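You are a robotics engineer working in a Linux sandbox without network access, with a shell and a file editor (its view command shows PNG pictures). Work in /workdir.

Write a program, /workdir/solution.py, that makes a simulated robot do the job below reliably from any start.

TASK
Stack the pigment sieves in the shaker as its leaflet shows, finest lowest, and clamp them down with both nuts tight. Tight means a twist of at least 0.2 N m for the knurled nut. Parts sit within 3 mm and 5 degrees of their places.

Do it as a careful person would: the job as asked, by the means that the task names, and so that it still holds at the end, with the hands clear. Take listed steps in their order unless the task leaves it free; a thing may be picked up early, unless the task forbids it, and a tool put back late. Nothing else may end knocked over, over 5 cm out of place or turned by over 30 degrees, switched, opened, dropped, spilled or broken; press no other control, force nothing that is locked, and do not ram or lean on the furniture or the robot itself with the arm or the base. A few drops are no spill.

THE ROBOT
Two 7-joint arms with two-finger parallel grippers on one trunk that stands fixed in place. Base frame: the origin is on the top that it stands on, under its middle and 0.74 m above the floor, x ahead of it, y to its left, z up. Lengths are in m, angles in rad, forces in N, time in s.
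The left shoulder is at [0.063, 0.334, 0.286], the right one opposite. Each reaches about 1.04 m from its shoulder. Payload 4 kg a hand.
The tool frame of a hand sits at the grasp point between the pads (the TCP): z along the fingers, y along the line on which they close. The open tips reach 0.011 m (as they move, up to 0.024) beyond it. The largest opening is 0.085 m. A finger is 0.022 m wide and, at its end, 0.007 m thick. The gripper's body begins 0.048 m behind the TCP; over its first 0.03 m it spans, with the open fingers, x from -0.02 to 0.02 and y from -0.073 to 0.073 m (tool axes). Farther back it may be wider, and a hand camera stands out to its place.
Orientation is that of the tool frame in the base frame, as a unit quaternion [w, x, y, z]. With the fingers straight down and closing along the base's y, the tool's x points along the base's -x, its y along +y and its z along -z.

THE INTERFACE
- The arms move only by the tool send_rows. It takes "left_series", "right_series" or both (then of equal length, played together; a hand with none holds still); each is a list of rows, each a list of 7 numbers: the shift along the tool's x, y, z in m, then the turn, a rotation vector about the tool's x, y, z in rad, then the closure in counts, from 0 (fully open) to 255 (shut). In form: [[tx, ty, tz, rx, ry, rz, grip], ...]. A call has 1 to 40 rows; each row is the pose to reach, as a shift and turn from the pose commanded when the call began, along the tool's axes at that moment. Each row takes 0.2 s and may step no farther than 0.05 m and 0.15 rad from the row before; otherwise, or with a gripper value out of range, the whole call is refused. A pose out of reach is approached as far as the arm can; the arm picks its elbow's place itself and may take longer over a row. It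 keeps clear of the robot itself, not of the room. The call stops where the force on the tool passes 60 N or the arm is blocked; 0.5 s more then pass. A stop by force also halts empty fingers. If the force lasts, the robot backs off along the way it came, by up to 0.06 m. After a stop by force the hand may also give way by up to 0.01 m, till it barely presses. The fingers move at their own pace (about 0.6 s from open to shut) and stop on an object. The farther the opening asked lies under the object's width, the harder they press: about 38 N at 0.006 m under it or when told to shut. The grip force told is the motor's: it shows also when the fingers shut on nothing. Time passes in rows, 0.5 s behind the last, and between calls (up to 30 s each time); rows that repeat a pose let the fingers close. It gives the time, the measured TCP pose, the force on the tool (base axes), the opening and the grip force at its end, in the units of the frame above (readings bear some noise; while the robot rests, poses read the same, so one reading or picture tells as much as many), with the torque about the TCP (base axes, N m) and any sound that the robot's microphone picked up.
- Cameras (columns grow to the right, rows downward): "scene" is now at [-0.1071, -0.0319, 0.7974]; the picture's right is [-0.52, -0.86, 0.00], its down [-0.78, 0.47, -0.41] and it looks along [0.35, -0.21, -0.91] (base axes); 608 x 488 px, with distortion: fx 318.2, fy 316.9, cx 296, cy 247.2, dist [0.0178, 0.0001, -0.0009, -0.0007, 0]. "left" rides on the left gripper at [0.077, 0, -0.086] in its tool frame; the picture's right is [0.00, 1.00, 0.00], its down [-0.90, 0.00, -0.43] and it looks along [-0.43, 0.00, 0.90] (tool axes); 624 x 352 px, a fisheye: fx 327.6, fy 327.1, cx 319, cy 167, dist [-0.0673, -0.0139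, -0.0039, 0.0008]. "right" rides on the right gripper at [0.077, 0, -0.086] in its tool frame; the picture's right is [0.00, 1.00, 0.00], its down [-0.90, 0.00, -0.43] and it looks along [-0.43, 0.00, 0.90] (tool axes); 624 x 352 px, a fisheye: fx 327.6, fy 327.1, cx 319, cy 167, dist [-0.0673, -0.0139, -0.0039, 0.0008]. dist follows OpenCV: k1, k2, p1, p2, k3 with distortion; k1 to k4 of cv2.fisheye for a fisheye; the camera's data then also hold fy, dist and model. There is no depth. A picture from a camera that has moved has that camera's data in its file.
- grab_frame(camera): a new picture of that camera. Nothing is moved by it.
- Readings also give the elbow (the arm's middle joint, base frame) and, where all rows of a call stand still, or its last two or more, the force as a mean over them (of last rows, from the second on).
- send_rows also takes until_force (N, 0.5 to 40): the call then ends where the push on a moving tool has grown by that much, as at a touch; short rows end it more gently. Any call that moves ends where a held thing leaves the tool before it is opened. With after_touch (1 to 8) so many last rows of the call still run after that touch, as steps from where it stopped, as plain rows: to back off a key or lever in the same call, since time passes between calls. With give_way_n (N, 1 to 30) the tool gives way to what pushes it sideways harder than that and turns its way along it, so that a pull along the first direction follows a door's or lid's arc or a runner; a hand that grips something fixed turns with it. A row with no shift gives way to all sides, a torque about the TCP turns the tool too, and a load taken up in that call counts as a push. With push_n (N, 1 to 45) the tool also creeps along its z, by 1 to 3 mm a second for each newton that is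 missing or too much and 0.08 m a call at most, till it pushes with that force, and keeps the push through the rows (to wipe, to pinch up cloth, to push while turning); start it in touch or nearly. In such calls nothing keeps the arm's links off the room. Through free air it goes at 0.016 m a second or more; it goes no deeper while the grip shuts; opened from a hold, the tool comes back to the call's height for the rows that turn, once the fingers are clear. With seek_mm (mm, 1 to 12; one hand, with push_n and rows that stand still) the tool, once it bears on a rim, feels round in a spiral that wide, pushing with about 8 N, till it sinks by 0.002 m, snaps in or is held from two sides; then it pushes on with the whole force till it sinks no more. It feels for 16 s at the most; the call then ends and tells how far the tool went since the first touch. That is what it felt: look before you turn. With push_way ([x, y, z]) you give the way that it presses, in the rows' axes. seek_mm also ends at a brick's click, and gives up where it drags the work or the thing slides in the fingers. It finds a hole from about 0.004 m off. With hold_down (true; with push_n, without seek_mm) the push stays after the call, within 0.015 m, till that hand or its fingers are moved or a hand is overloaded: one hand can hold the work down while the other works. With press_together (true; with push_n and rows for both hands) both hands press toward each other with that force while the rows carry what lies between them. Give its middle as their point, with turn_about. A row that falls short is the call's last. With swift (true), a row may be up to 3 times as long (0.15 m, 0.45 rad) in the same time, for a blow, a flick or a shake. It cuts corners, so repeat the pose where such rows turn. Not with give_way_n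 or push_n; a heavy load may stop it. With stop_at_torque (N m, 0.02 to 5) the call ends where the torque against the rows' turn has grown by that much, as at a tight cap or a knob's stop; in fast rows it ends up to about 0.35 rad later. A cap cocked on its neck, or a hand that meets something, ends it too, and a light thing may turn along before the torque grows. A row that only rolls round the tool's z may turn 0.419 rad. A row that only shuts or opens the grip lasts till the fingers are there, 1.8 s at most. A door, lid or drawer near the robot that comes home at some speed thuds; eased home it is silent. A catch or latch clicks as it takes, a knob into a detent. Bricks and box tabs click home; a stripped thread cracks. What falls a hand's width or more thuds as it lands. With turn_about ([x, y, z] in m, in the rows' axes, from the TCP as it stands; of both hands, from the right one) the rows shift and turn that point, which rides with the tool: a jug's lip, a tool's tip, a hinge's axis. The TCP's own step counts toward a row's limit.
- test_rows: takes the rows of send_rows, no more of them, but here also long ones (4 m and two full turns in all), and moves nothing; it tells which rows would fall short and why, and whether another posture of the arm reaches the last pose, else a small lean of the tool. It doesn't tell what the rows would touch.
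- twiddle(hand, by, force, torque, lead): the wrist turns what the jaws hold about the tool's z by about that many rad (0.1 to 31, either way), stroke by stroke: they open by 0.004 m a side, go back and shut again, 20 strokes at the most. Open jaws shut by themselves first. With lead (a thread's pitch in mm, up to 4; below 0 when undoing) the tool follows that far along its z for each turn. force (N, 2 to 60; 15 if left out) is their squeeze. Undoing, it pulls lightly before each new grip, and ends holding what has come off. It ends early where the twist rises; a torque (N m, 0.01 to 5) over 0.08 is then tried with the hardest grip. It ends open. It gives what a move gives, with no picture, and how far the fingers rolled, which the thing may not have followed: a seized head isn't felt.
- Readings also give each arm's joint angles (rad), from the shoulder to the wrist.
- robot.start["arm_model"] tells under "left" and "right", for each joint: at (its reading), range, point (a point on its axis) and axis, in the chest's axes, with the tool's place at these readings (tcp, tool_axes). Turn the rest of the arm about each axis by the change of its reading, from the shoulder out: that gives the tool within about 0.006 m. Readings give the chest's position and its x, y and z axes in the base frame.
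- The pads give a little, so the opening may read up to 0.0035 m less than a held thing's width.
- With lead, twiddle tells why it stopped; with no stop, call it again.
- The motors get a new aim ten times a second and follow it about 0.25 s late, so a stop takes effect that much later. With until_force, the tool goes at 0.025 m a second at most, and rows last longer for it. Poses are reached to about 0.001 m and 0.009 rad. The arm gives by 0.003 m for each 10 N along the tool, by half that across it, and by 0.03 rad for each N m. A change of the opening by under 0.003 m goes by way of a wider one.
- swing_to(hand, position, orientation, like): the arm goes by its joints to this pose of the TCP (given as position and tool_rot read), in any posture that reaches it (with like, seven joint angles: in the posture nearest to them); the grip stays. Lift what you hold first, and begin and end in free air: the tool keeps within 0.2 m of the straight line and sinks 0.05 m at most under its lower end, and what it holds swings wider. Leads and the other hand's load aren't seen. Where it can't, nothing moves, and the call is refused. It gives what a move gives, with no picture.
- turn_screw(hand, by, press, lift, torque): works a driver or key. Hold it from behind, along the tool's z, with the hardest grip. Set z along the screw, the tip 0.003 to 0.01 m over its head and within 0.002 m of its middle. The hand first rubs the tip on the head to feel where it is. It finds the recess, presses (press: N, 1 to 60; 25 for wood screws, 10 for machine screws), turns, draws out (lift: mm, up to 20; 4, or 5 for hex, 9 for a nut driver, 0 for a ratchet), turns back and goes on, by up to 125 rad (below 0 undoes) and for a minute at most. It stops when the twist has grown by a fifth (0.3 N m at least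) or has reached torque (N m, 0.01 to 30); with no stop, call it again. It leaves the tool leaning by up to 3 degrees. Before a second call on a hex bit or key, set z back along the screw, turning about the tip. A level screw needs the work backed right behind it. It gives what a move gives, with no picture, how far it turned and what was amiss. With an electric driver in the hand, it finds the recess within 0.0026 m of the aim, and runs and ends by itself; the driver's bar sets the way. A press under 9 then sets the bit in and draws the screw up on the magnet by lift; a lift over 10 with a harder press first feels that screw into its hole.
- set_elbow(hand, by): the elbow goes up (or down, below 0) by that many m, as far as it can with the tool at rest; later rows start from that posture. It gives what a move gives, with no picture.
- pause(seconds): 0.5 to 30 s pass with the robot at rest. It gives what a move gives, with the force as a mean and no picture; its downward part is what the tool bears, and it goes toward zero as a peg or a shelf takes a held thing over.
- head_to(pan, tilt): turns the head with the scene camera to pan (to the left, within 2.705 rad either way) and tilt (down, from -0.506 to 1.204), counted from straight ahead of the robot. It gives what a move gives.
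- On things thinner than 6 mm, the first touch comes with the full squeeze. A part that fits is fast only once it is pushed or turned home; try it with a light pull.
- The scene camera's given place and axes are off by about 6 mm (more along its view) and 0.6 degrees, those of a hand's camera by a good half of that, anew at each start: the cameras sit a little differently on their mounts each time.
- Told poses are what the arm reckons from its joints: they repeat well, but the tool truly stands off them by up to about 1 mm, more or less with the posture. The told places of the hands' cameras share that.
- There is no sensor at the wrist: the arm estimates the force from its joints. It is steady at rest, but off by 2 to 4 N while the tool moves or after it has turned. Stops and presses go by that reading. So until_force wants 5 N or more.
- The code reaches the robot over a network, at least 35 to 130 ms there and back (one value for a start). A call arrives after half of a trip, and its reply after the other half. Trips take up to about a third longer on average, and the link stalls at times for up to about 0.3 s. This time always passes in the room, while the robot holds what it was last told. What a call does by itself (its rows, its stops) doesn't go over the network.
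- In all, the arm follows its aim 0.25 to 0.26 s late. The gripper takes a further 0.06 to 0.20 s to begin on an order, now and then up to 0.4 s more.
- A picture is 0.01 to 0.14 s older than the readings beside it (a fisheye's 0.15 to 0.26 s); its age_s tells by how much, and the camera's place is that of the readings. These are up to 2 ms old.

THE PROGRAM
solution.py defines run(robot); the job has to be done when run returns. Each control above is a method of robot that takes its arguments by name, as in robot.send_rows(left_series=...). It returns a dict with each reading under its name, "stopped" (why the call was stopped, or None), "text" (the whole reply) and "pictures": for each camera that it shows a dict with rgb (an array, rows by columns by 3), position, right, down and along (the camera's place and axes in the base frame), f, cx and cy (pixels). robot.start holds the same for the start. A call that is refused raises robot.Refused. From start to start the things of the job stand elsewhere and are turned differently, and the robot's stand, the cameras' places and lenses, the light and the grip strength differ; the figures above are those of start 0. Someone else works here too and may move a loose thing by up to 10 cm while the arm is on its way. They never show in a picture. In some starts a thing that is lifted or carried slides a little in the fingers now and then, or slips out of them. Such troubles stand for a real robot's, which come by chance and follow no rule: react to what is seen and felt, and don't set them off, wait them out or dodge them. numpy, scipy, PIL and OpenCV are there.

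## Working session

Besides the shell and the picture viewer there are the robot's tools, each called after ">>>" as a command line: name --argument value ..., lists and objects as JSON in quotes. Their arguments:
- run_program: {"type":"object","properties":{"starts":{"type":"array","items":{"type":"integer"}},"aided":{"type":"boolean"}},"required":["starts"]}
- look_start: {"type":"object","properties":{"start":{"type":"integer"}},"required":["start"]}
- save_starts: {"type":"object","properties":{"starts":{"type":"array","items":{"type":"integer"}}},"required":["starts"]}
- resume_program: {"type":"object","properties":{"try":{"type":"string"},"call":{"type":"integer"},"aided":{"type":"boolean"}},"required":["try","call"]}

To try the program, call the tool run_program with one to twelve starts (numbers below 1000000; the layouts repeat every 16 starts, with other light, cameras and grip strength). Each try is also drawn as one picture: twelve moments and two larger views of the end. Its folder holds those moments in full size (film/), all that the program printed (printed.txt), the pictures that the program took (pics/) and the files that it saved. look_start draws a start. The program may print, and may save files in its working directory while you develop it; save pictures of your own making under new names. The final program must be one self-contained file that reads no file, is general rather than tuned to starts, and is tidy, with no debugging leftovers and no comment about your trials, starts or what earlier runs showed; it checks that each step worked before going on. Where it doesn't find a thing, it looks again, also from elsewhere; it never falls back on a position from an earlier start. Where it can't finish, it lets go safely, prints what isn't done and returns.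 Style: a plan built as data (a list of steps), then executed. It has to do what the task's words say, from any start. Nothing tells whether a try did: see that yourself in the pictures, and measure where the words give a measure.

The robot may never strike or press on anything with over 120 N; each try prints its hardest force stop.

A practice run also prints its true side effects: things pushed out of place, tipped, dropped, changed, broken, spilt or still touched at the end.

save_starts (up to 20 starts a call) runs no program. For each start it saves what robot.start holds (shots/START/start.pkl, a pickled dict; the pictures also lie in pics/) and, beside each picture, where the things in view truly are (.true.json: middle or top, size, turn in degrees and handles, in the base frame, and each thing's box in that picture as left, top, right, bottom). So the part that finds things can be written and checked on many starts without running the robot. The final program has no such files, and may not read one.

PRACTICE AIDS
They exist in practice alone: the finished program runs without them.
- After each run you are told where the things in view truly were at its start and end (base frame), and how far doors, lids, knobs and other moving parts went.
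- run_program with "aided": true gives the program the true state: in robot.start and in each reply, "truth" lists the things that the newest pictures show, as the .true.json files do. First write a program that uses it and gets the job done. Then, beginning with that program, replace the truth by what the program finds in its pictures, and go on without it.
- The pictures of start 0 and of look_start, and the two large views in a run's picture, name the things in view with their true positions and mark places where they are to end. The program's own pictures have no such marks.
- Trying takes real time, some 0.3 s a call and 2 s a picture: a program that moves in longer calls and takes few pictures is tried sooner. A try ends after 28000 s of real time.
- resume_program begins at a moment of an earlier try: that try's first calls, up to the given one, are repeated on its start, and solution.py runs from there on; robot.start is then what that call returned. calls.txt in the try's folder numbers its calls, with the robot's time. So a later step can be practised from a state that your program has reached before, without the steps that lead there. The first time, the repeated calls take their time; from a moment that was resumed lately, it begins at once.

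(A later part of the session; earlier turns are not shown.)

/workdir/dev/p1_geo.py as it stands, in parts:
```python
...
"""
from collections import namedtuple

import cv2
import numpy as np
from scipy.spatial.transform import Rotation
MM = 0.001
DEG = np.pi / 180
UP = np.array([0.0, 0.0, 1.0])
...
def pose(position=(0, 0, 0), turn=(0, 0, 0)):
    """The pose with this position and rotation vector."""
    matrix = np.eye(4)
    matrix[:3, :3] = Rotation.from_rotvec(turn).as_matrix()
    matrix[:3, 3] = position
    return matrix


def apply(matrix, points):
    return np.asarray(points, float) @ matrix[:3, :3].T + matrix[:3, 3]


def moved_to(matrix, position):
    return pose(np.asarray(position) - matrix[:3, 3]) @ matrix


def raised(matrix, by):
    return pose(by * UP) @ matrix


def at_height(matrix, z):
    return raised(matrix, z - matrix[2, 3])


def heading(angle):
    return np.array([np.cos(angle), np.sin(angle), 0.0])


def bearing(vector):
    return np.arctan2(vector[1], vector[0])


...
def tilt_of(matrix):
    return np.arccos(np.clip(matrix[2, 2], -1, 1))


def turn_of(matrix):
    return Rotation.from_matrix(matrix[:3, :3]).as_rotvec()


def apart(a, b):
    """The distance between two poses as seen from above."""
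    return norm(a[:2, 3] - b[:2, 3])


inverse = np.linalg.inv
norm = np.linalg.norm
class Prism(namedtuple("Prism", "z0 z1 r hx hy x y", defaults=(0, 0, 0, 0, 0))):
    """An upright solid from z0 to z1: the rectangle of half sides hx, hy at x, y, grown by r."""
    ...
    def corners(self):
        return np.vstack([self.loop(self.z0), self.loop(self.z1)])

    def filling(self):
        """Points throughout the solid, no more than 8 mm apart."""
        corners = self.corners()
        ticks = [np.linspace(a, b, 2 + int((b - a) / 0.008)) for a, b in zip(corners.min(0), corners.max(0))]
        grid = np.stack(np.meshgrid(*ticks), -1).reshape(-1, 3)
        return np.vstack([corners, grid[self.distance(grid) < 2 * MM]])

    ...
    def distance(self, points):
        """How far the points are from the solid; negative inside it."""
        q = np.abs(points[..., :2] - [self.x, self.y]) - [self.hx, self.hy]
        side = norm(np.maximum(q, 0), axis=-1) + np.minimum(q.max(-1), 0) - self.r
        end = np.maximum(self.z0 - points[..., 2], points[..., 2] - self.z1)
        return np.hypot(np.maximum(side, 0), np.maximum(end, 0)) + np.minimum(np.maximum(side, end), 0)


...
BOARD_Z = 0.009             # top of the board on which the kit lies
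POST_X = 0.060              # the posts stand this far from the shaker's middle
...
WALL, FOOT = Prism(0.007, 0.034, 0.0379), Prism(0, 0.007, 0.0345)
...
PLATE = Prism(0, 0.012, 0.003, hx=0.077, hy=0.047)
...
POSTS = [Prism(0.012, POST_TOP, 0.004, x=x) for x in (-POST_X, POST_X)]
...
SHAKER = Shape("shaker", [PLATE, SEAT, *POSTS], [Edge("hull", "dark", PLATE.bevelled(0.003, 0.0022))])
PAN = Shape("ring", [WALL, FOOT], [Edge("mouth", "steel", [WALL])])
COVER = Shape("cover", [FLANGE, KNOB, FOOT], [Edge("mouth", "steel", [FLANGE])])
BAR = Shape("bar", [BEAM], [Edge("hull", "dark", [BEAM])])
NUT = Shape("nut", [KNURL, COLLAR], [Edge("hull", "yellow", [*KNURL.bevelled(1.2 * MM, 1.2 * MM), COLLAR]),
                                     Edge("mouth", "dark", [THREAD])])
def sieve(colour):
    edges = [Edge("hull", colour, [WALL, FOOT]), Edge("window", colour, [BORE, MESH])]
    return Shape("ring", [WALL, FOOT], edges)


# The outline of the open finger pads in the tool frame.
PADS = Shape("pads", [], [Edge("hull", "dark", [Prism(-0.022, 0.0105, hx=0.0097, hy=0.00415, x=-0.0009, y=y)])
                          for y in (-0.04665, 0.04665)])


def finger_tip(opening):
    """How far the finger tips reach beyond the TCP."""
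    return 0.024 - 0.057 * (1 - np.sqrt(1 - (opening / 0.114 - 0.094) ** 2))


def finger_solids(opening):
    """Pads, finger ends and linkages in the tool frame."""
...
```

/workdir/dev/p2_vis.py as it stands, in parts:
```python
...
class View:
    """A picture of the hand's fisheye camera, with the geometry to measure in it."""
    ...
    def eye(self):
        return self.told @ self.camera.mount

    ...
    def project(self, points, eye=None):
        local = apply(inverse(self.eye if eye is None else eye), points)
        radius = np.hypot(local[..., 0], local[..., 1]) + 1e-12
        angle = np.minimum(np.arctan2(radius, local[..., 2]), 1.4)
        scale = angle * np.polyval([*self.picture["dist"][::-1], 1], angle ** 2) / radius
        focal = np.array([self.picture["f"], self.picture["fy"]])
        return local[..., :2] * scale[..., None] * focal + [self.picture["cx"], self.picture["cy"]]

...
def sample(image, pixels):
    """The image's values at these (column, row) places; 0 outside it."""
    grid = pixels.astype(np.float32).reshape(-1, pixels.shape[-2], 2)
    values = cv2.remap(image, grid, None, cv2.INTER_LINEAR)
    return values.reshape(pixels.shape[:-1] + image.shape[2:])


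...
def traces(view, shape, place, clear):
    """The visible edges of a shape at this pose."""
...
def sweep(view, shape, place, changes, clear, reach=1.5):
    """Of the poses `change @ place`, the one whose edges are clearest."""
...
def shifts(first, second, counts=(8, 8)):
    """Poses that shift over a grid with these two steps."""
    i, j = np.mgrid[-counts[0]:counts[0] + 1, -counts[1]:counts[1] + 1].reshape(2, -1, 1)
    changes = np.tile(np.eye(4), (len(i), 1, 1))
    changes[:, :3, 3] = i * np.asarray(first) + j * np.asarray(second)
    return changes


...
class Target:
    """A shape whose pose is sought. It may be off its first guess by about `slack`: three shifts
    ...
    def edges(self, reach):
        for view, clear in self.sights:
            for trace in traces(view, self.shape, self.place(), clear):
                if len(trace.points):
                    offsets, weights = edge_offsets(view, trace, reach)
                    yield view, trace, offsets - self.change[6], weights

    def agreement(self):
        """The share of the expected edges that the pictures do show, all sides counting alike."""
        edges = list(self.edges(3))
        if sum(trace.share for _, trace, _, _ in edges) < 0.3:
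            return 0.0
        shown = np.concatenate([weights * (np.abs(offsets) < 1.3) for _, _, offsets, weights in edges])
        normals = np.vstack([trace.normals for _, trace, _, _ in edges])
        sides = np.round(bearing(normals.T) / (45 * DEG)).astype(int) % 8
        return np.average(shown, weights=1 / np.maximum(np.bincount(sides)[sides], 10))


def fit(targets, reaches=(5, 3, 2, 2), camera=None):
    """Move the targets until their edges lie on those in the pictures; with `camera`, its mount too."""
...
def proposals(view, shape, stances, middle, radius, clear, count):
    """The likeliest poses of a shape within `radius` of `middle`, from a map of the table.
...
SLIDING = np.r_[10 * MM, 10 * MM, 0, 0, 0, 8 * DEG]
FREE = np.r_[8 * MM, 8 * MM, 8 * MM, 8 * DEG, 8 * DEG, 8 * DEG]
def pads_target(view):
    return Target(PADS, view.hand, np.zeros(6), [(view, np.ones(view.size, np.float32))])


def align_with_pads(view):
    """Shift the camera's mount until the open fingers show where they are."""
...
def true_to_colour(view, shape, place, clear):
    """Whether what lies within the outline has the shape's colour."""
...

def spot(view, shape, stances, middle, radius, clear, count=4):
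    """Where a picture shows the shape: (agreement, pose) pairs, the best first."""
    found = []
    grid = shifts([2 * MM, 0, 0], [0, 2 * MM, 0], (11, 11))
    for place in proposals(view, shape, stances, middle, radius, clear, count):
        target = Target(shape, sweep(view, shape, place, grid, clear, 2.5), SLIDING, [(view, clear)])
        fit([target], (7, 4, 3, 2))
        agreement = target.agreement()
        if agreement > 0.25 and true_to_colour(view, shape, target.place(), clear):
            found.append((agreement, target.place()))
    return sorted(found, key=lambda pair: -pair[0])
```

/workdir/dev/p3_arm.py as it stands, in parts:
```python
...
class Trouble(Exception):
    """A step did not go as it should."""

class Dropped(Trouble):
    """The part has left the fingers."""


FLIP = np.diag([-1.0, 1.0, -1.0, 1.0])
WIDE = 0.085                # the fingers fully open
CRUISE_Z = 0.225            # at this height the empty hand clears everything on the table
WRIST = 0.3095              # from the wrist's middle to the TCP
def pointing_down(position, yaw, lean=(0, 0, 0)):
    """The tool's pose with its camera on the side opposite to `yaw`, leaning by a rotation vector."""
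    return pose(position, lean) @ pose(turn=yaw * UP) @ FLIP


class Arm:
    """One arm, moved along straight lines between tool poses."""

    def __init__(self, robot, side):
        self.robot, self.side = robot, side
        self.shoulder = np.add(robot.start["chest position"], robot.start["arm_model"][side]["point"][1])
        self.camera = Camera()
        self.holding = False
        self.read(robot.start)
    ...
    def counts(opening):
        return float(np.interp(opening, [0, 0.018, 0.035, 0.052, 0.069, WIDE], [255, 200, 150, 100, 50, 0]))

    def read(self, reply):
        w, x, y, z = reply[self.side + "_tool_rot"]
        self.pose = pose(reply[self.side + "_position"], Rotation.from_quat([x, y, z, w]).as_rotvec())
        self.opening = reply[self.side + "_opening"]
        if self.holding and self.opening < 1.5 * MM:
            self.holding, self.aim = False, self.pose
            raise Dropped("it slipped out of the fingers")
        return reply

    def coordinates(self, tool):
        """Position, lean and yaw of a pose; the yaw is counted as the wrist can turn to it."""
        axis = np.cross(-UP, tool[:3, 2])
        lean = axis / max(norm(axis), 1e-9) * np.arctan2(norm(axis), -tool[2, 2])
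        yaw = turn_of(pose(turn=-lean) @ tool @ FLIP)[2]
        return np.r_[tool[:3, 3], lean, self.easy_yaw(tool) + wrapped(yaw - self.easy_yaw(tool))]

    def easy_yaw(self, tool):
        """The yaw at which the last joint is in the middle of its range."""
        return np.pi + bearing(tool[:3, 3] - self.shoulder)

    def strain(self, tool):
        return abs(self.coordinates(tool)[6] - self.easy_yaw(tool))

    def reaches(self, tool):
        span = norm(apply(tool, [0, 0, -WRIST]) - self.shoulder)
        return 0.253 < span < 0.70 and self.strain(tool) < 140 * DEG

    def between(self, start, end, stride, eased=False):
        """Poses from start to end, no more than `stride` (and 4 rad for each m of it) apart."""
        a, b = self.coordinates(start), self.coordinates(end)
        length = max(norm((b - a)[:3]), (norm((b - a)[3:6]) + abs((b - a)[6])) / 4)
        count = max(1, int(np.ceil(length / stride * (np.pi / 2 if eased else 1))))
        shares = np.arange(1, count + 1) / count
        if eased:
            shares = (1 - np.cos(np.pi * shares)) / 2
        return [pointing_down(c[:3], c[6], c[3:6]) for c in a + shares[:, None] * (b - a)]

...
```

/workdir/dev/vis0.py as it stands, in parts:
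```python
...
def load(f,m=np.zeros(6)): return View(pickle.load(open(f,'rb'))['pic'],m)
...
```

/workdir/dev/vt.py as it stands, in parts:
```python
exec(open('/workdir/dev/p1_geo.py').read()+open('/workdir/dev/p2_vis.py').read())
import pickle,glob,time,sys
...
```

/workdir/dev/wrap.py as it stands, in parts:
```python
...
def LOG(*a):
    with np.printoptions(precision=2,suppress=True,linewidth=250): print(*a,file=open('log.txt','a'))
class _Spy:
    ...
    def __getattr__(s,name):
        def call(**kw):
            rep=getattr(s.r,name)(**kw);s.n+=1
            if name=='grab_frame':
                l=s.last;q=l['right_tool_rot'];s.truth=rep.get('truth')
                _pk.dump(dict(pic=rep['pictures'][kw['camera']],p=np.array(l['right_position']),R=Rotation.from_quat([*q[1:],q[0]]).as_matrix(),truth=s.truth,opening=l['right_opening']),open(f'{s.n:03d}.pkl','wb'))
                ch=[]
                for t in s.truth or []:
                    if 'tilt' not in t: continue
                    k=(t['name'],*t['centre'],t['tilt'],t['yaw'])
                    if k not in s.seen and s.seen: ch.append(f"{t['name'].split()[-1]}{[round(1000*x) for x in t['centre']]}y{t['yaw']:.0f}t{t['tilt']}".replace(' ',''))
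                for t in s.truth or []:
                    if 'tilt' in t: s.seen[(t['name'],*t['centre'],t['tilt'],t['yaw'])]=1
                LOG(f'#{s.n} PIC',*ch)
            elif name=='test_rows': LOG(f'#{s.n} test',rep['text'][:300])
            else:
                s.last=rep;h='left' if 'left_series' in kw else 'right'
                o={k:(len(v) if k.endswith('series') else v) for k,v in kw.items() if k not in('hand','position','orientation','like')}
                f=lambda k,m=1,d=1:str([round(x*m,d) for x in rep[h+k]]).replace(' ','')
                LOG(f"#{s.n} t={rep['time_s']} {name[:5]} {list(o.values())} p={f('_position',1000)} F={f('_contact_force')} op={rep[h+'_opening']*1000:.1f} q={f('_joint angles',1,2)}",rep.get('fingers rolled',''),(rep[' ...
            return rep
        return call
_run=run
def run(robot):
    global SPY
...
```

```bash
cd /workdir/dev && python3 - <<'E'
g=open('p1_geo.py').read()
g=g.replace('from collections import namedtuple\n','from collections import namedtuple\nfrom dataclasses import dataclass\nfrom itertools import product\n')
g=g.replace('''# The outline of the open finger pads''','''@dataclass(eq=False)
class Part:
    """A part of the kit. Its frame is at the middle of its underside, with its front toward -y."""

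    name: str
    shape: Shape
    seat: tuple = (0, 0, 0)     # its place in the shaker's frame
    entry: float = 0            # how far it sinks into that place from where it could first catch


BASE = Part("shaker", SHAKER)
RINGS = [Part("catch pan", PAN, (0, 0, 0.012), 0.006),
         Part("125 um sieve", sieve("blue"), (0, 0, 0.038), 0.008),
         Part("250 um sieve", sieve("green"), (0, 0, 0.064), 0.008),
         Part("500 um sieve", sieve("yellow"), (0, 0, 0.090), 0.008),
         Part("1000 um sieve", sieve("red"), (0, 0, 0.116), 0.008)]
LID = Part("cover", COVER, (0, 0, 0.143), 0.007)
CLAMP = Part("clamp bar", BAR, (0, 0, 0.153), 0.024)
NUTS = [Part("first nut", NUT, (-POST_X, 0, 0.1675), 0.002), Part("second nut", NUT, (POST_X, 0, 0.1675), 0.002)]
STACK = [*RINGS, LID, CLAMP]


# ---------------------------------------------------------------------------------- the hand

# The outline of the open finger pads''')
g=g.replace('''def finger_tip(''','''# The gripper's body, its camera, the box opposite to it and the wrist, in the tool frame.
HAND_BODY = [Prism(-0.31, -0.07, 0.042), Prism(-0.13, -0.072, hx=0.03, hy=0.021, x=0.067),
             Prism(-0.125, -0.085, hx=0.013, hy=0.02, x=-0.045), Prism(-0.22, -0.14, hx=0.066, hy=0.047, x=0.019)]


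def finger_tip(''').replace('0.04665)])\n\n\n# The gripper','0.04665)])\n\n# The gripper')
open('p1_geo.py','w').write(g)

v=open('p2_vis.py').read()
a=v.index('def spot(')
v=v[:a]+'''def spot(view, shape, stances, middle, radius, clear):
    """The poses at which a picture seems to show the shape."""
    grid = shifts([2 * MM, 0, 0], [0, 2 * MM, 0], (11, 11))
    for place in proposals(view, shape, stances, middle, radius, clear, 8 if shape is NUT else 4):
        target = Target(shape, sweep(view, shape, place, grid, clear, 2.5), SLIDING, [(view, clear)])
        fit([target], (7, 4, 3, 2))
        if target.agreement() > 0.25 and true_to_colour(view, shape, target.place(), clear):
            yield target.place()


def measure(shape, guess, sights):
    """The pose near `guess` that suits the pictures, with its agreement.

    The shape keeps the height and tilt of the guess unless the pictures clearly tell otherwise.
    """
    spin = [1, 1, 1, 1, 1, shape in (SHAKER, BAR) or abs(guess[2, 2]) < 0.5]
    level = Target(shape, guess, SLIDING * spin, sights)
    fit([level], (7, 4, 3, 2))
    agreement = level.agreement()
    if shape is not SHAKER:
        free = Target(shape, level.place(), FREE * spin, sights)
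        fit([free], (9, 7, 5, 4, 3, 2))
        differs = abs(free.change[2]) > 5 * MM or norm(free.change[3:5]) > 4 * DEG
        if differs and free.agreement() > agreement + 0.12:
            return free.agreement(), free.place()
    return agreement, level.place()


def label_turn(shape, place, sights):
    """The turn from a sieve's front to the middle of its white label, or 0 if that is not seen."""
    angles = np.arange(360) * DEG
    outward = np.column_stack([np.sin(angles), -np.cos(angles), 0 * angles]) @ place[:3, :3].T
    band = np.array([apply(place, z * UP) + WALL.r * outward for z in (0.018, 0.022, 0.026)])
    colour, paleness = shape.edges[0].colour, np.zeros(360)
    for view, clear in sights:
        outline = traces(view, shape, place, clear)[0]
        if outline.share > 0.5:
            full = np.percentile(sample(view.measure(colour), outline.pixels - 2 * outline.normals), 70)
            to_eye = view.eye[:3, 3] - band
            facing = np.maximum((to_eye * outward).sum(2) / norm(to_eye, axis=2) - 0.25, 0)
            pixels = view.project(band)
            pale = np.clip(0.5 - sample(view.measure(colour), pixels) / full, -0.3, 0.3)
            paleness += (facing * sample(clear, pixels) * pale).mean(0)
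    scores = sum(np.roll(paleness, shift) for shift in range(-30, 31))
    return angles[scores.argmax()] if scores.max() > 0.3 else 0.0
'''
open('p2_vis.py','w').write(v)

r=open('p3_arm.py').read()
a=r.index('    def between(')
r=r[:a]+'''    def blend(self, start, end, share):
        c = (1 - share) * self.coordinates(start) + share * self.coordinates(end)
        return pointing_down(c[:3], c[6], c[3:6])

    def path(self, way, stride, eased=False):
        """Poses from here along the way, no more than `stride` (and 4 rad for each m of it) apart."""
        poses = []
        for start, end in zip([self.aim, *way], way):
            change = self.coordinates(end) - self.coordinates(start)
            length = max(norm(change[:3]), (norm(change[3:6]) + abs(change[6])) / 4)
            count = max(1, int(np.ceil(length / stride * (np.pi / 2 if eased else 1))))
            shares = np.arange(1, count + 1) / count
            poses += [self.blend(start, end, share) for share in (np.sin(shares * np.pi / 2) ** 2 if eased else shares)]
        return poses

    def send(self, poses, **options):
        """Go through these poses. True if the last was reached, False if the arm was stopped."""
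        for first in range(0, len(poses), 40):
            chunk = poses[first:first + 40]
            steps = [inverse(self.aim) @ tool for tool in chunk]
            rows = [[*step[:3, 3].tolist(), *turn_of(step).tolist(), self.closure] for step in steps]
            if self.call("send_rows", **{self.side + "_series": rows}, **options)["stopped"] or "push_n" in options:
                return False
            miss = inverse(chunk[-1]) @ self.pose
            if norm(miss[:3, 3]) > 8 * MM or norm(turn_of(miss)) > 3 * DEG:
                raise Trouble("the arm fell short of its pose")
            self.aim = chunk[-1]
        self.aim = self.blend(self.aim, self.pose, 0.7)     # so that the next move makes up for the miss
        return True

    def move(self, *way):
        """Go through free air along these poses."""
        if not self.send(self.path(way, 0.03 if self.holding else 0.036, eased=True)):
            raise Trouble("the arm was stopped on its way")

    def feel(self, goal, stride=2 * MM, force=6):
        """Creep to this pose. True if it was reached, False if something was touched before."""
        return self.send(self.path([goal], stride), until_force=force)

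    def seek(self):
        """Press down lightly and feel round for the opening."""
        self.send([self.aim] * 4, push_n=6, seek_mm=3, push_way=(-self.aim[2, :3]).tolist())

    def open_to(self, opening):
        self.holding = False
        self.closure = self.counts(opening)
        self.send([self.aim])

    def shut(self):
        self.closure = 255
        self.send([self.aim])
        self.holding = self.opening > EMPTY

    def go_home(self):
        """Swing into the posture from which the arm works: elbow up, hand ahead of the shoulder."""
        self.call("swing_to", hand=self.side, position=[self.shoulder[0] + 0.30, self.shoulder[1], 0.30],
                  orientation=[0, 1, 0, 0], like=[0, 0, 0, 1.9, 0, 1.2, 0])

    def look(self):
        self.read(self.robot.pause(seconds=0.6))
        picture = self.robot.grab_frame(camera=self.side)["pictures"][self.side]
        return View(picture, self.pose, min(self.opening, WIDE), self.camera)
'''
a=r.index('    def read(');b=r.index('    def coordinates(')
r=r[:a]+'''    def read(self, reply):
        w, x, y, z = reply[self.side + "_tool_rot"]
        self.pose = pose(reply[self.side + "_position"], Rotation.from_quat([x, y, z, w]).as_rotvec())
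        self.opening = reply[self.side + "_opening"]
        if self.holding and (self.opening < EMPTY or "left the tool" in (reply.get("stopped") or "")):
            self.holding, self.aim = False, self.pose
            raise Trouble("it slipped out of the fingers")

    def call(self, control, **arguments):
        """Use a control that moves the arm, and go on from where it ends."""
        reply = getattr(self.robot, control)(**arguments)
        self.read(reply)
        self.aim = self.pose
        return reply

'''+r[b:]
r=r.replace('''class Dropped(Trouble):
    """The part has left the fingers."""


''','').replace('CRUISE_Z =','EMPTY = 0.0015              # fingers that shut this far hold nothing\nCRUISE_Z =')
open('p3_arm.py','w').write(r)
E
cat > p4_bench.py <<'E'


# ---------------------------------------------------------------------------------- the bench

SEEN = 0.55                 # the least agreement at which a part counts as seen


def resting(shape, turn, level):
    """The pose at x = y = 0 in which the shape, turned so, rests on this level."""
    return at_height(turn, level - min(apply(turn, solid.corners())[:, 2].min() for solid in shape.solids))


def ways_to_lie(shape):
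    """The turns in which a shape may lie, in groups that differ only by their yaw."""
    yaws = [pose(turn=angle * DEG * UP) for angle in np.arange(0, 180, 7.5)]
    if shape is NUT:
        on_edge = [[yaw @ pose(turn=[side * np.pi / 2, 0, 0]) for yaw in yaws[::2]] for side in (-1, 1)]
        return [[pose()], [pose(turn=[np.pi, 0, 0])], *on_edge]
    return [yaws if shape in (SHAKER, BAR) else [pose()]]


class Bench:
    """What is known of the parts: where each was last seen, and which of them are in the shaker."""

    def __init__(self):
        self.places = {}
        self.fitted = []

    def seat(self, part):
        return self.places[BASE] @ pose(part.seat)

    def is_seated(self, part):
        offset = inverse(self.seat(part)) @ self.places[part]
        askew = abs(offset[1, 0]) if part is CLAMP else 0
        return norm(offset[:2, 3]) < 3 * MM and abs(offset[2, 3]) < 4 * MM and max(tilt_of(offset), askew) < 4 * DEG

    def note(self, part, place):
        if part is BASE:
            for rider in self.fitted:
                self.places[rider] = place @ inverse(self.places[BASE]) @ self.places[rider]
        self.places[part] = place

    def sights(self, part, views, level):
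        """The views, each with the mask in which nothing hides the part if it stands on this level."""
        bodies = [apply(place, solid.corners()) for other, place in self.places.items()
                  for solid in other.shape.solids if other is not part or solid in POSTS]
        bodies = [body for body in bodies if body[:, 2].max() > level + 0.010]
        return [(view, view.clear(bodies)) for view in views]

    def confirm(self, part, views):
        """Measure the part anew. False if it is not about where it was."""
        place = self.places[part]
        agreement, place = measure(part.shape, place, self.sights(part, views, place[2, 3]))
        if agreement > SEEN:
            self.note(part, place)
        return agreement > SEEN

    def levels(self, part):
        """The heights on which the part may lie, the likeliest first."""
        if part is BASE:
            return [BOARD_Z]
        rests = [BOARD_Z + 0.0106] if part is CLAMP else []
        top = CLAMP if part in NUTS else part
        return [*rests, BOARD_Z, BOARD_Z + PLATE.z1, self.seat(top)[2, 3], 0.0]

    def find(self, part, views, middle, radius):
        """Search the pictures for the part. Its pose, or None if they do not show it."""
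        best, found = SEEN, None
        for level in self.levels(part):
            sights = self.sights(part, views, level)
            for turns in ways_to_lie(part.shape):
                stances = [resting(part.shape, turn, level) for turn in turns]
                guesses = []
                for view, clear in sights:
                    guesses += [guess for guess in spot(view, part.shape, stances, middle, radius, clear)
                                if all(apart(guess, other) > 3 * MM for other in guesses)]
                for guess in guesses:
                    agreement, place = measure(part.shape, guess, sights)
                    if agreement > best:
                        best, found = agreement, place
            if best > 0.75:
                break
        return found

    def calibrate(self, views):
        """Fit the camera's mount together with the sharp-edged parts and the open fingers."""
        parts = [part for part in self.places if part not in RINGS]
        targets = [Target(part.shape, self.places[part], SLIDING, self.sights(part, views, self.places[part][2, 3]))
                   for part in parts]
        fit(targets + [pads_target(view) for view in views], (10, 7, 5, 3, 2, 2), views[0].camera)
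        for part in self.places:
            self.confirm(part, views)

    def room(self, tools, opening, part, grip=None):
        """The least gap that the hand, and with `grip` the part in it, leave to all other parts."""
        points = np.vstack([apply(place, solid.filling()) for other, place in self.places.items()
                            for solid in other.shape.solids if other is not part])
        local = np.vstack([apply(inverse(tool), points) for tool in tools])
        local = local[norm(local[:, :2], axis=1) < 0.12]
        gaps = [solid.distance(local) for solid in HAND_BODY + finger_solids(opening)]
        if grip is not None:
            gaps += [solid.distance(apply(inverse(grip), local)) for solid in part.shape.solids]
        return np.min(gaps, initial=0.02)
E
cat > p5_job.py <<'E'


# ---------------------------------------------------------------------------------- handling

# How a kind of part is held: the TCP and the tool's yaws in the part's frame, the opening with
# which the fingers go round it, and the width between them when they have shut.
Hold = namedtuple("Hold", "point yaws opening width")
HOLDS = {
    "ring": Hold((0, -0.0357, 0.037), (0, np.pi), 0.030, 0.004),
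    "cover": Hold((0, 0, 0.036), (np.pi / 2,), 0.042, 0.014),
    "bar": Hold((0, 0, 0.024), (0, np.pi), 0.050, 0.028),
    "nut": Hold((0, 0, 0.027), (np.pi / 2,), 0.045, 0.0255),
}

# Where the hand looks from: x, y and yaw in degrees, in the shaker's frame.
LOOKOUTS = [(-0.10, -0.04, 0), (-0.15, -0.06, 90), (0.15, -0.06, 90), (0.10, -0.04, 180)]

STANDOFF = 0.075            # a part is looked at from this far above its grasp
CARRY_Z = 0.067             # a carried part passes over the others at this height
LANE = 0.11                 # and it is raised this far in front of its seat
HOVER = 0.022               # the last look at it is taken this far above its first touch
PITCH = 1.25                # of the posts' thread, in mm
FREE_RUN = 28.0             # a nut turns this far and still leaves the bar some play


class Job:
    """The steps of the plan. Each checks its outcome and raises Trouble if that is not as it should be."""

    def __init__(self, robot):
        self.arms = [Arm(robot, "right"), Arm(robot, "left")]
        self.arm = self.arms[0]
        self.bench = Bench()
        self.load = None        # the part that was taken up and has not been set down
        self.grip = None        # its pose in the tool frame
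        self.taken_from = None

    # ------------------------------------------------------------------ getting about

    def over_the_top(self, goal):
        top = CRUISE_Z + (0.02 if self.arm.holding else 0)
        return [at_height(tool, max(top, tool[2, 3])) for tool in (self.arm.aim, goal)] + [goal]

    def travel(self, goal):
        if not self.arm.reaches(goal):
            raise Trouble("the place is out of reach")
        self.arm.move(*self.over_the_top(goal))

    def carry(self, goal):
        """Bring the load to this tool pose, low over the board if there is a clear way."""
        front = -self.bench.places[BASE][:3, 1]
        entry = pose(LANE * front) @ goal
        low = at_height(entry, self.arm.aim[2, 3])
        corner = pose(front * (front @ (low - self.arm.aim)[:3, 3])) @ self.arm.aim
        ways = [[goal]] if apart(self.arm.aim, goal) < 0.03 else [[low, entry, goal], [corner, low, entry, goal]]
        for way in ways:
            tools = self.arm.path(way, 0.012)
            if all(map(self.arm.reaches, tools)) and self.bench.room(tools, self.arm.opening, self.load, self.grip) > 8 * MM:
                return self.arm.move(*way)
        self.travel(goal)

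    def stand_clear(self):
        """Raise the working hand above the table."""
        self.arm.move(at_height(self.arm.aim, max(0.30, self.arm.aim[2, 3])))

    # ------------------------------------------------------------------ finding

    def find_shaker(self):
        """Look for the shaker with each hand in turn; the one that sees it does the work."""
        for self.arm, idle in (self.arms, self.arms[::-1]):
            idle.move(at_height(moved_to(idle.aim, idle.shoulder + [0.36, 0, 0]), 0.36))
            self.stand_clear()
            self.arm.go_home()
            self.arm.open_to(WIDE)
            home = self.arm.aim
            for shift in ((0, 0, 0), (0.08, 0.15, 0), (0.08, -0.15, 0), (0.2, 0, 0)):
                self.arm.move(pose(shift) @ home)
                view = self.arm.look()
                align_with_pads(view)
                place = self.bench.find(BASE, [view], view.hand[:3, 3], 0.35)
                if place is not None:
                    return self.note_shaker(place)
        raise Trouble("the shaker is not to be seen")

    def note_shaker(self, place):
        """The shaker's front is the side that faces away from the arm."""
        backward = place[:3, 1] @ (place[:3, 3] - self.arm.shoulder) > 0
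        self.bench.note(BASE, place @ pose(turn=np.pi * UP) if backward else place)

    def lookouts(self):
        tools = [at_height(self.bench.places[BASE] @ pointing_down([x, y, 0], yaw * DEG), CRUISE_Z) for x, y, yaw in LOOKOUTS]
        return list(filter(self.arm.reaches, tools))

    def survey(self):
        """Look at the board from all sides, calibrate the camera and find every part."""
        bench = self.bench
        bench.places = {BASE: bench.places[BASE]}
        views = [self.arm.look()]
        for lookout in self.lookouts():
            self.travel(lookout)
            views.append(self.arm.look())
        bench.calibrate(views)
        if not bench.confirm(BASE, views[-1:]):
            self.search(BASE)
            raise Trouble("the shaker was moved")
        shaker = bench.places[BASE]
        for part in [*RINGS[::-1], LID, CLAMP, *NUTS]:
            place = bench.find(part, views, shaker[:3, 3], 0.42)
            if place is None:
                self.search(part)
            else:
                bench.note(part, place)
        bench.calibrate(views)
        bench.places.update(zip(NUTS, sorted(map(bench.places.get, NUTS), key=lambda nut: nut[:3, 3] @ shaker[:3, 0])))
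        for part in [*RINGS, LID, *NUTS]:
            self.note_front(part, views)

    def note_front(self, part, views):
        """A sieve's front is its label; any side of another round part may serve."""
        place, shaker = self.bench.places[part], self.bench.places[BASE]
        place = place @ pose(turn=bearing(place[:3, :3].T @ shaker[:3, 0]) * UP)
        if part in RINGS[1:]:
            place = place @ pose(turn=label_turn(part.shape, place, self.bench.sights(part, views, place[2, 3])) * UP)
        self.bench.note(part, place)

    def search(self, part):
        """Look for a part from more and more sides: near where it was last, then all over the board."""
        last = self.bench.places.get(part, self.bench.places[BASE])
        outward = self.arm.easy_yaw(last) + np.pi
        nearby = [at_height(pointing_down(last[:3, 3] + 0.05 * heading(outward + side), outward + side + np.pi), CRUISE_Z)
                  for side in np.array([-70, 70, 0]) * DEG]
        views = []
        for lookout in [*filter(self.arm.reaches, nearby), *self.lookouts()]:
            self.travel(lookout)
            self.arm.open_to(WIDE)
            views.append(self.arm.look())
            place = self.bench.find(part, views[-3:], last[:3, 3], min(0.1 * len(views), 0.5)) if views[1:] else None
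            if place is not None and part is BASE:
                return self.note_shaker(place)
            if place is not None:
                self.bench.note(part, place)
                return None if part is CLAMP else self.note_front(part, views)
        raise Trouble(f"the {part.name} is not to be seen")

    # ------------------------------------------------------------------ taking up

    def choose_grasp(self, part):
        """A hold that leaves room for the hand here and at the shaker, and the part's turn in it."""
        point, yaws, opening, _ = HOLDS[part.shape.kind]
        place, seat = self.bench.places[part], self.bench.seat(part)
        spins = (0, np.pi) if part is CLAMP else np.arange(-180, 180, 15) * DEG
        options = []
        for yaw, lean in product(yaws, np.array([0, -12, 12, -24, 24]) * DEG):
            hold = pitched(pointing_down(point, yaw), lean)
            ends = [raised(seat @ hold, by) for by in (0, 0.03, 0.06)]
            if all(map(self.arm.reaches, ends)) and self.bench.room(ends, opening, part) > 0:
                for spin in spins:
                    turn = pose(turn=spin * UP)
                    cost = 20 * abs(lean) + (part is not CLAMP) * abs(spin) + 0.5 * self.arm.strain(place @ turn @ hold)
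                    options.append((cost, turn, hold))
        options.sort(key=lambda option: option[0])
        for gap, (_, turn, hold) in product((8 * MM, 3 * MM, 0), options):
            tools = [raised(place @ turn @ hold, by) for by in np.linspace(0, STANDOFF, 4)]
            if all(map(self.arm.reaches, tools)) and self.bench.room(tools, opening, part) > gap:
                return turn, hold
        raise Trouble(f"there is no room to grasp the {part.name}")

    def approach(self, part):
        """Bring the hand over the part and see that the part is still there."""
        for _ in range(4):
            turn, hold = self.choose_grasp(part)
            expected = self.bench.places[part]
            self.arm.open_to(HOLDS[part.shape.kind].opening)
            self.travel(raised(expected @ turn @ hold, STANDOFF))
            if not self.bench.confirm(part, [self.arm.look()]):
                self.search(part)
            elif apart(expected, self.bench.places[part]) < 8 * MM:
                return self.bench.places[part] @ turn @ hold, hold
        raise Trouble(f"the {part.name} does not stay put")

    def take_up(self, part, grasp, hold):
        arm = self.arm
        if not (arm.feel(raised(grasp, 0.035), 5 * MM, 9) and arm.feel(raised(grasp, 0.008), 4 * MM, 8) and arm.feel(grasp)):
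            if arm.pose[2, 3] - grasp[2, 3] > 3 * MM:
                raise Trouble("the fingers met something")
        arm.shut()
        if abs(arm.opening - HOLDS[part.shape.kind].width) > 3 * MM:
            arm.open_to(HOLDS[part.shape.kind].opening)
            raise Trouble(f"the fingers missed the {part.name}")
        self.load, self.grip, self.taken_from = part, inverse(hold), grasp @ inverse(hold)
        arm.move(raised(arm.aim, max(CARRY_Z - self.taken_from[2, 3], 0.035)))
        self.check_grip()

    def check_grip(self):
        """See how the load sits in the fingers. Gives the view."""
        view, part = self.arm.look(), self.load
        place = view.hand @ self.grip
        sights = self.bench.sights(part, [view], place[2, 3])
        slid = sweep(view, part.shape, place, [pose(-by * MM * UP) for by in np.arange(-3, 16, 0.5)], sights[0][1], 2)
        pads = view.hand @ pose([0, 0, 0.015])
        plain = Target(part.shape, slid, [0, MM, 5 * MM, 0, 0, DEG * (part is CLAMP)], sights, pads)
        fit([plain])
        askew = Target(part.shape, plain.place(), [5 * MM, MM, 5 * MM, 2 * DEG, 10 * DEG, 0], sights, pads)
        fit([askew], (9, 7, 5, 3, 2))
        best = askew if askew.agreement() > plain.agreement() + 0.2 else plain
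        change = inverse(place) @ best.place()
        if best.agreement() < 0.4:
            raise Trouble(f"the {part.name} does not sit right in the fingers")
        if best is askew:
            self.grip = self.grip @ change
        elif abs(change[2, 3]) > 2 * MM:
            self.grip = self.grip @ pose(change[2, 3] * UP)
        self.bench.note(part, view.hand @ self.grip)
        return view

    # ------------------------------------------------------------------ setting down

    def let_go(self):
        self.bench.note(self.load, self.arm.pose @ self.grip)
        opening, self.load = HOLDS[self.load.shape.kind].opening, None
        self.arm.open_to(opening)

    def insert(self):
        """Lower the load into its seat; it is in when it comes to bear at the right depth."""
        arm, part = self.arm, self.load

        def goal():
            return self.bench.seat(part) @ inverse(self.grip)

        def gap():
            return arm.pose[2, 3] - goal()[2, 3]

        self.carry(raised(goal(), part.entry + HOVER))
        for _ in range(3):
            if not self.bench.confirm(BASE, [self.check_grip()]):
                raise Trouble("the shaker is not where it was")
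            if arm.feel(raised(goal(), part.entry + 0.010), 4 * MM, 8):
                arm.feel(raised(goal(), part.entry + 0.003))
            bears = not arm.feel(raised(goal(), -0.006))
            for _ in range(2):
                if gap() > 3 * MM and part not in NUTS:
                    arm.seek()
            if bears and gap() < min(3 * MM, 0.7 * part.entry):
                return
            arm.feel(at_height(arm.aim, goal()[2, 3] + part.entry + HOVER), 4 * MM, 10)
        raise Trouble(f"the {part.name} does not go into its place")

    def put_back(self):
        goal = self.taken_from @ inverse(self.grip)
        self.travel(raised(goal, 0.03))
        self.arm.feel(raised(goal, -0.006), 3 * MM)
        self.let_go()

    def recover(self):
        """After trouble: set down what is held, or find what was dropped."""
        if self.arm.holding:
            self.put_back()
        elif self.load:
            part, self.load = self.load, None
            self.bench.note(part, self.arm.pose @ self.grip)
            self.search(part)
        self.arm.move(self.over_the_top(self.arm.aim)[0])

    def fit_part(self, part):
        """Take a part from where it lies to its seat in the shaker."""
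        if not self.bench.is_seated(part):
            self.take_up(part, *self.approach(part))
            self.insert()
            self.let_go()
            self.arm.move(raised(self.arm.aim, 0.05))
            view = self.arm.look()
            self.bench.confirm(BASE, [view])
            self.bench.note(part, self.bench.seat(part))
            if not (self.bench.confirm(part, [view]) and self.bench.is_seated(part)):
                self.search(part)
            if not self.bench.is_seated(part):
                raise Trouble(f"the {part.name} does not sit in its place")
        self.bench.fitted.append(part)

    # ------------------------------------------------------------------ the nuts

    def screw(self, nut, by, torque):
        """Turn a nut on its post by this much at most. Gives the turn, and whether the torque was reached."""
        arm, (point, (yaw,), opening, _) = self.arm, HOLDS["nut"]
        grasp = at_height(self.bench.seat(nut), self.bench.places[nut][2, 3]) @ pointing_down(point, yaw)
        arm.open_to(opening)
        self.travel(raised(grasp, 0.03))
        if not arm.feel(grasp, 4 * MM, 8):
            raise Trouble("the fingers met something")
        turned, reached = 0.0, False
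        while by - turned > 1 and not reached:
            reply = arm.call("twiddle", hand=arm.side, by=min(by - turned, 14), force=15, torque=torque, lead=PITCH)
            reached = "torque asked" in (reply["stopped"] or "")
            turned += reply["fingers rolled"]
            self.bench.note(nut, raised(self.bench.places[nut], -reply["fingers rolled"] * PITCH * MM / (2 * np.pi)))
            if reply["stopped"] and not reached:
                raise Trouble(reply["stopped"])
        return turned, reached

    def run_down(self, nut):
        self.screw(nut, FREE_RUN, 0.07)

    def tighten(self, torque):
        for _ in range(4):
            results = [self.screw(nut, 14, torque) for nut in NUTS]
            if all(reached and turned < 0.6 for turned, reached in results):
                return
        raise Trouble("the nuts do not come tight")


# ---------------------------------------------------------------------------------- the plan

Step = namedtuple("Step", "title action arguments", defaults=[()])

PLAN = [
    Step("find the shaker", Job.find_shaker),
    Step("find the parts", Job.survey),
    *[Step(f"fit the {part.name}", Job.fit_part, [part]) for part in STACK],
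    *[step for nut in NUTS for step in (Step(f"set the {nut.name} on its post", Job.fit_part, [nut]),
                                        Step(f"run the {nut.name} down", Job.run_down, [nut]))],
    Step("bring both nuts to bear", Job.tighten, [0.07]),
    Step("tighten both nuts", Job.tighten, [0.3]),
    Step("take the hand away", Job.stand_clear),
]
ATTEMPTS = 5


def run(robot):
    job = Job(robot)

    def succeeds(step):
        try:
            step.action(job, *step.arguments)
            return True
        except (Trouble, robot.Refused) as trouble:
            print(f"Could not {step.title}: {trouble}.")
            return False

    for index, step in enumerate(PLAN):
        for _ in range(ATTEMPTS):
            if succeeds(step):
                break
            succeeds(Step("recover", Job.recover))
        else:
            succeeds(PLAN[-1])
            print("Not done: " + "; ".join(step.title for step in PLAN[index:-1]) + ".")
            return
    print("The sieves are stacked and clamped.")
E
python3 - <<'E'
r=open('/workdir/dev/p3_arm.py').read()
r=r.replace('''class Arm:''','''def pitched(tool, lean):
    """The tool turned about its closing line, its finger tips staying as low as they were."""
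    tips = pose([0, 0, 0.02])
    return raised(tool @ tips @ pose(turn=[0, lean, 0]) @ inverse(tips), 0.011 * abs(np.sin(lean)))


class Arm:''')
open('/workdir/dev/p3_arm.py','w').write(r)
v=open('/workdir/dev/p2_vis.py').read()
v=v.replace("in edges) < 0.3:","in edges) < (0.1 if self.shape is SHAKER else 0.3):")
open('/workdir/dev/p2_vis.py','w').write(v)
E
grep -h "left the tool" -r ../runs/011_start*/log.txt | head -2 | sed 's/.*stop=//' | cut -c1-250
```

```text
stopped in row 1 (right hand): the held thing left the tool; the commanded pose is now the measured one
SHORT stopped in row 1 (right hand): the held thing left the tool; the commanded pose is now the measured one 
```

```bash
cd /workdir/dev && python3 - <<'E'
j=open('p5_job.py').read()
j=j.replace('''        if self.arm.holding:
            self.put_back()''','''        if self.load:
            self.arm.shut()
        if self.arm.holding:
            self.put_back()''')
open('p5_job.py','w').write(j)
r=open('p3_arm.py').read()
r=r.replace('''        self.closure = 255
''','''        self.holding, self.closure = False, 255
''')
open('p3_arm.py','w').write(r)
w=open('wrap.py').read()
w=w.replace('_run=run\n','''_AG=[]
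def _ps(T):
    if T is None: return 'None'
    return f"[{T[0,3]*1e3:.1f},{T[1,3]*1e3:.1f},{T[2,3]*1e3:.1f}]y{bearing(T[:3,0])/DEG:.1f}t{tilt_of(T)/DEG:.1f}"
def _hook(cls,name,after=None,before=None):
    f=getattr(cls,name)
    def g(*a,**k):
        if before: before(*a)
        r=f(*a,**k)
        if after: after(r,*a)
        return r
    setattr(cls,name,g)
def _ags():
    ts=list({id(t):(t,a) for t,a in _AG[-5:]}.values())[-2:];_AG.clear()
    return ' '.join(f"(a={a:.2f} d={np.round(np.r_[t.change[:3]*1e3,t.change[3:6]/DEG],1).tolist()})".replace(', ',',').replace('0.0,','0,') for t,a in ts)
_hook(Target,'agreement',lambda r,t:_AG.append((t,r)))
_hook(Bench,'confirm',lambda r,b,p,*a:LOG('  confirm',p.name,bool(r),_ps(b.places[p]),_ags()),lambda *a:_AG.clear())
_hook(Bench,'find',lambda r,b,p,*a:LOG('  find',p.name,_ps(r),sorted({round(float(x),2) for t,x in _AG if len(t.sights)>1})[-4:]),lambda *a:_AG.clear())
_hook(Job,'check_grip',lambda r,j:LOG('  grip',_ps(j.grip),_ags()),lambda *a:_AG.clear())
_hook(Job,'note_front',lambda r,j,p,v:LOG('  front',p.name,_ps(j.bench.places[p])))
_hook(Job,'choose_grasp',lambda r,j,p:LOG('== grasp',p.name,_ps(r[0]),_ps(r[1])))
_hook(Bench,'calibrate',lambda r,b,v:_pk.dump((v[0].camera.mount,v[0].camera.gains),open('cam.cal','wb')))
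_print=print
def print(*a,**k):
    _print(*a,**k)
    if not k: LOG('!!',*a,_ags())
_run=run
''')
open('wrap.py','w').write(w)
E
cat > mk.sh <<'E'
#!/bin/bash
cd /workdir/dev; cat p1_geo.py p2_vis.py p3_arm.py p4_bench.py p5_job.py "$@" > ../solution.py; python3 -c "
import sys;sys.path.insert(0,'/workdir');sys.dont_write_bytecode=True;import solution"; wc ../solution.py
E
chmod +x mk.sh; echo 'PLAN=[s for s in PLAN if s.action not in (Job.run_down,Job.tighten)]' > x_notw.py; ./mk.sh x_notw.py wrap.py
```

```text
 1190  6663 56972 ../solution.py
```

>>> run_program --starts '[58]' --aided true

```text
start 58: the program ran to its end; ended at 86 s after 28 calls; force stops 0; side effects: none; picture: runs/013_start58/film.png
truly, at the start (base frame, m): catch pan middle [0.206, -0.085, 0.026], turned 90.0 degrees; test sieve middle [0.321, -0.575, 0.026], turned 112.0 degrees; test sieve middle [0.261, -0.19, 0.026], turned 77.0 degrees; test sieve middle [0.241, -0.475, 0.026], turned 103.0 degrees; test sieve middle [0.336, -0.09, 0.026], turned 68.0 degrees; sieve cover middle [0.201, -0.575, 0.026], turned 90.0 degrees; clamp bar middle [0.416, -0.33, 0.023], turned 90.0 degrees; knurled nut middle [0.391, -0.474, 0.017], turned -90.0 degrees; knurled nut middle [0.391, -0.186, 0.017], turned -90.0 degrees; sieve shaker base middle [0.271, -0.33, 0.094], turned 90.0 degrees; sieve board middle [0.301, -0.33, 0.01], turned 90.0 degrees; painting t-shirt middle [0.312, -0.774, 0.038], its own corners (two of the hem, then the upper outer ends) [[0.32, -0.854, 0.006], [0.308, -0.782, 0.005], [0.41, -0.725, 0.005], [0.236, -0.829, 0.005]], the middle of its top edge [0.336, -0.687, 0.012], 20% lying open; basket middle [0.321, -0.778, 0.035], turned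 0.0 degrees; empty paint tube middle [0.211, 0.098, 0.045], turned 90.0 degrees; brass nozzle middle [0.211, 0.158, 0.029], turned 90.0 degrees
truly, at the end (base frame, m): catch pan middle [0.206, -0.085, 0.026], turned 90.0 degrees; test sieve middle [0.321, -0.575, 0.026], turned 112.0 degrees; test sieve middle [0.261, -0.19, 0.026], turned 77.0 degrees; test sieve middle [0.241, -0.475, 0.026], turned 103.0 degrees; test sieve middle [0.336, -0.09, 0.026], turned 68.0 degrees; sieve cover middle [0.201, -0.575, 0.026], turned 90.0 degrees; clamp bar middle [0.416, -0.33, 0.023], turned 90.0 degrees; knurled nut middle [0.391, -0.474, 0.017], turned -90.0 degrees; knurled nut middle [0.391, -0.186, 0.017], turned -90.0 degrees; sieve shaker base middle [0.271, -0.33, 0.094], turned 90.0 degrees; sieve board middle [0.301, -0.33, 0.01], turned 90.0 degrees; brass nozzle middle [0.211, 0.158, 0.029], turned 90.0 degrees; brass screw cap middle [0.206, 0.44, 0.008], turned -90.0 degrees; empty paint tube middle [0.211, 0.098, 0.045], turned 90.0 degrees; palm knob middle [0.211, 0.51, 0.012], turned -90.0 degrees
Could not fit the catch pan: there is no room to grasp the catch pan.
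Could not fit the catch pan: there is no room to grasp the catch pan.
Could not fit the catch pan: there is no room to grasp the catch pan.
Could not fit the catch pan: there is no room to grasp the catch pan.
Could not fit the catch pan: there is no room to grasp the catch pan.
Not done: fit the catch pan; fit the 125 um sieve; fit the 250 um sieve; fit the 500 um sieve; fit the 1000 um sieve; fit the cover; fit the clamp bar; set the first nut on its post; set the second nut on its post.
```

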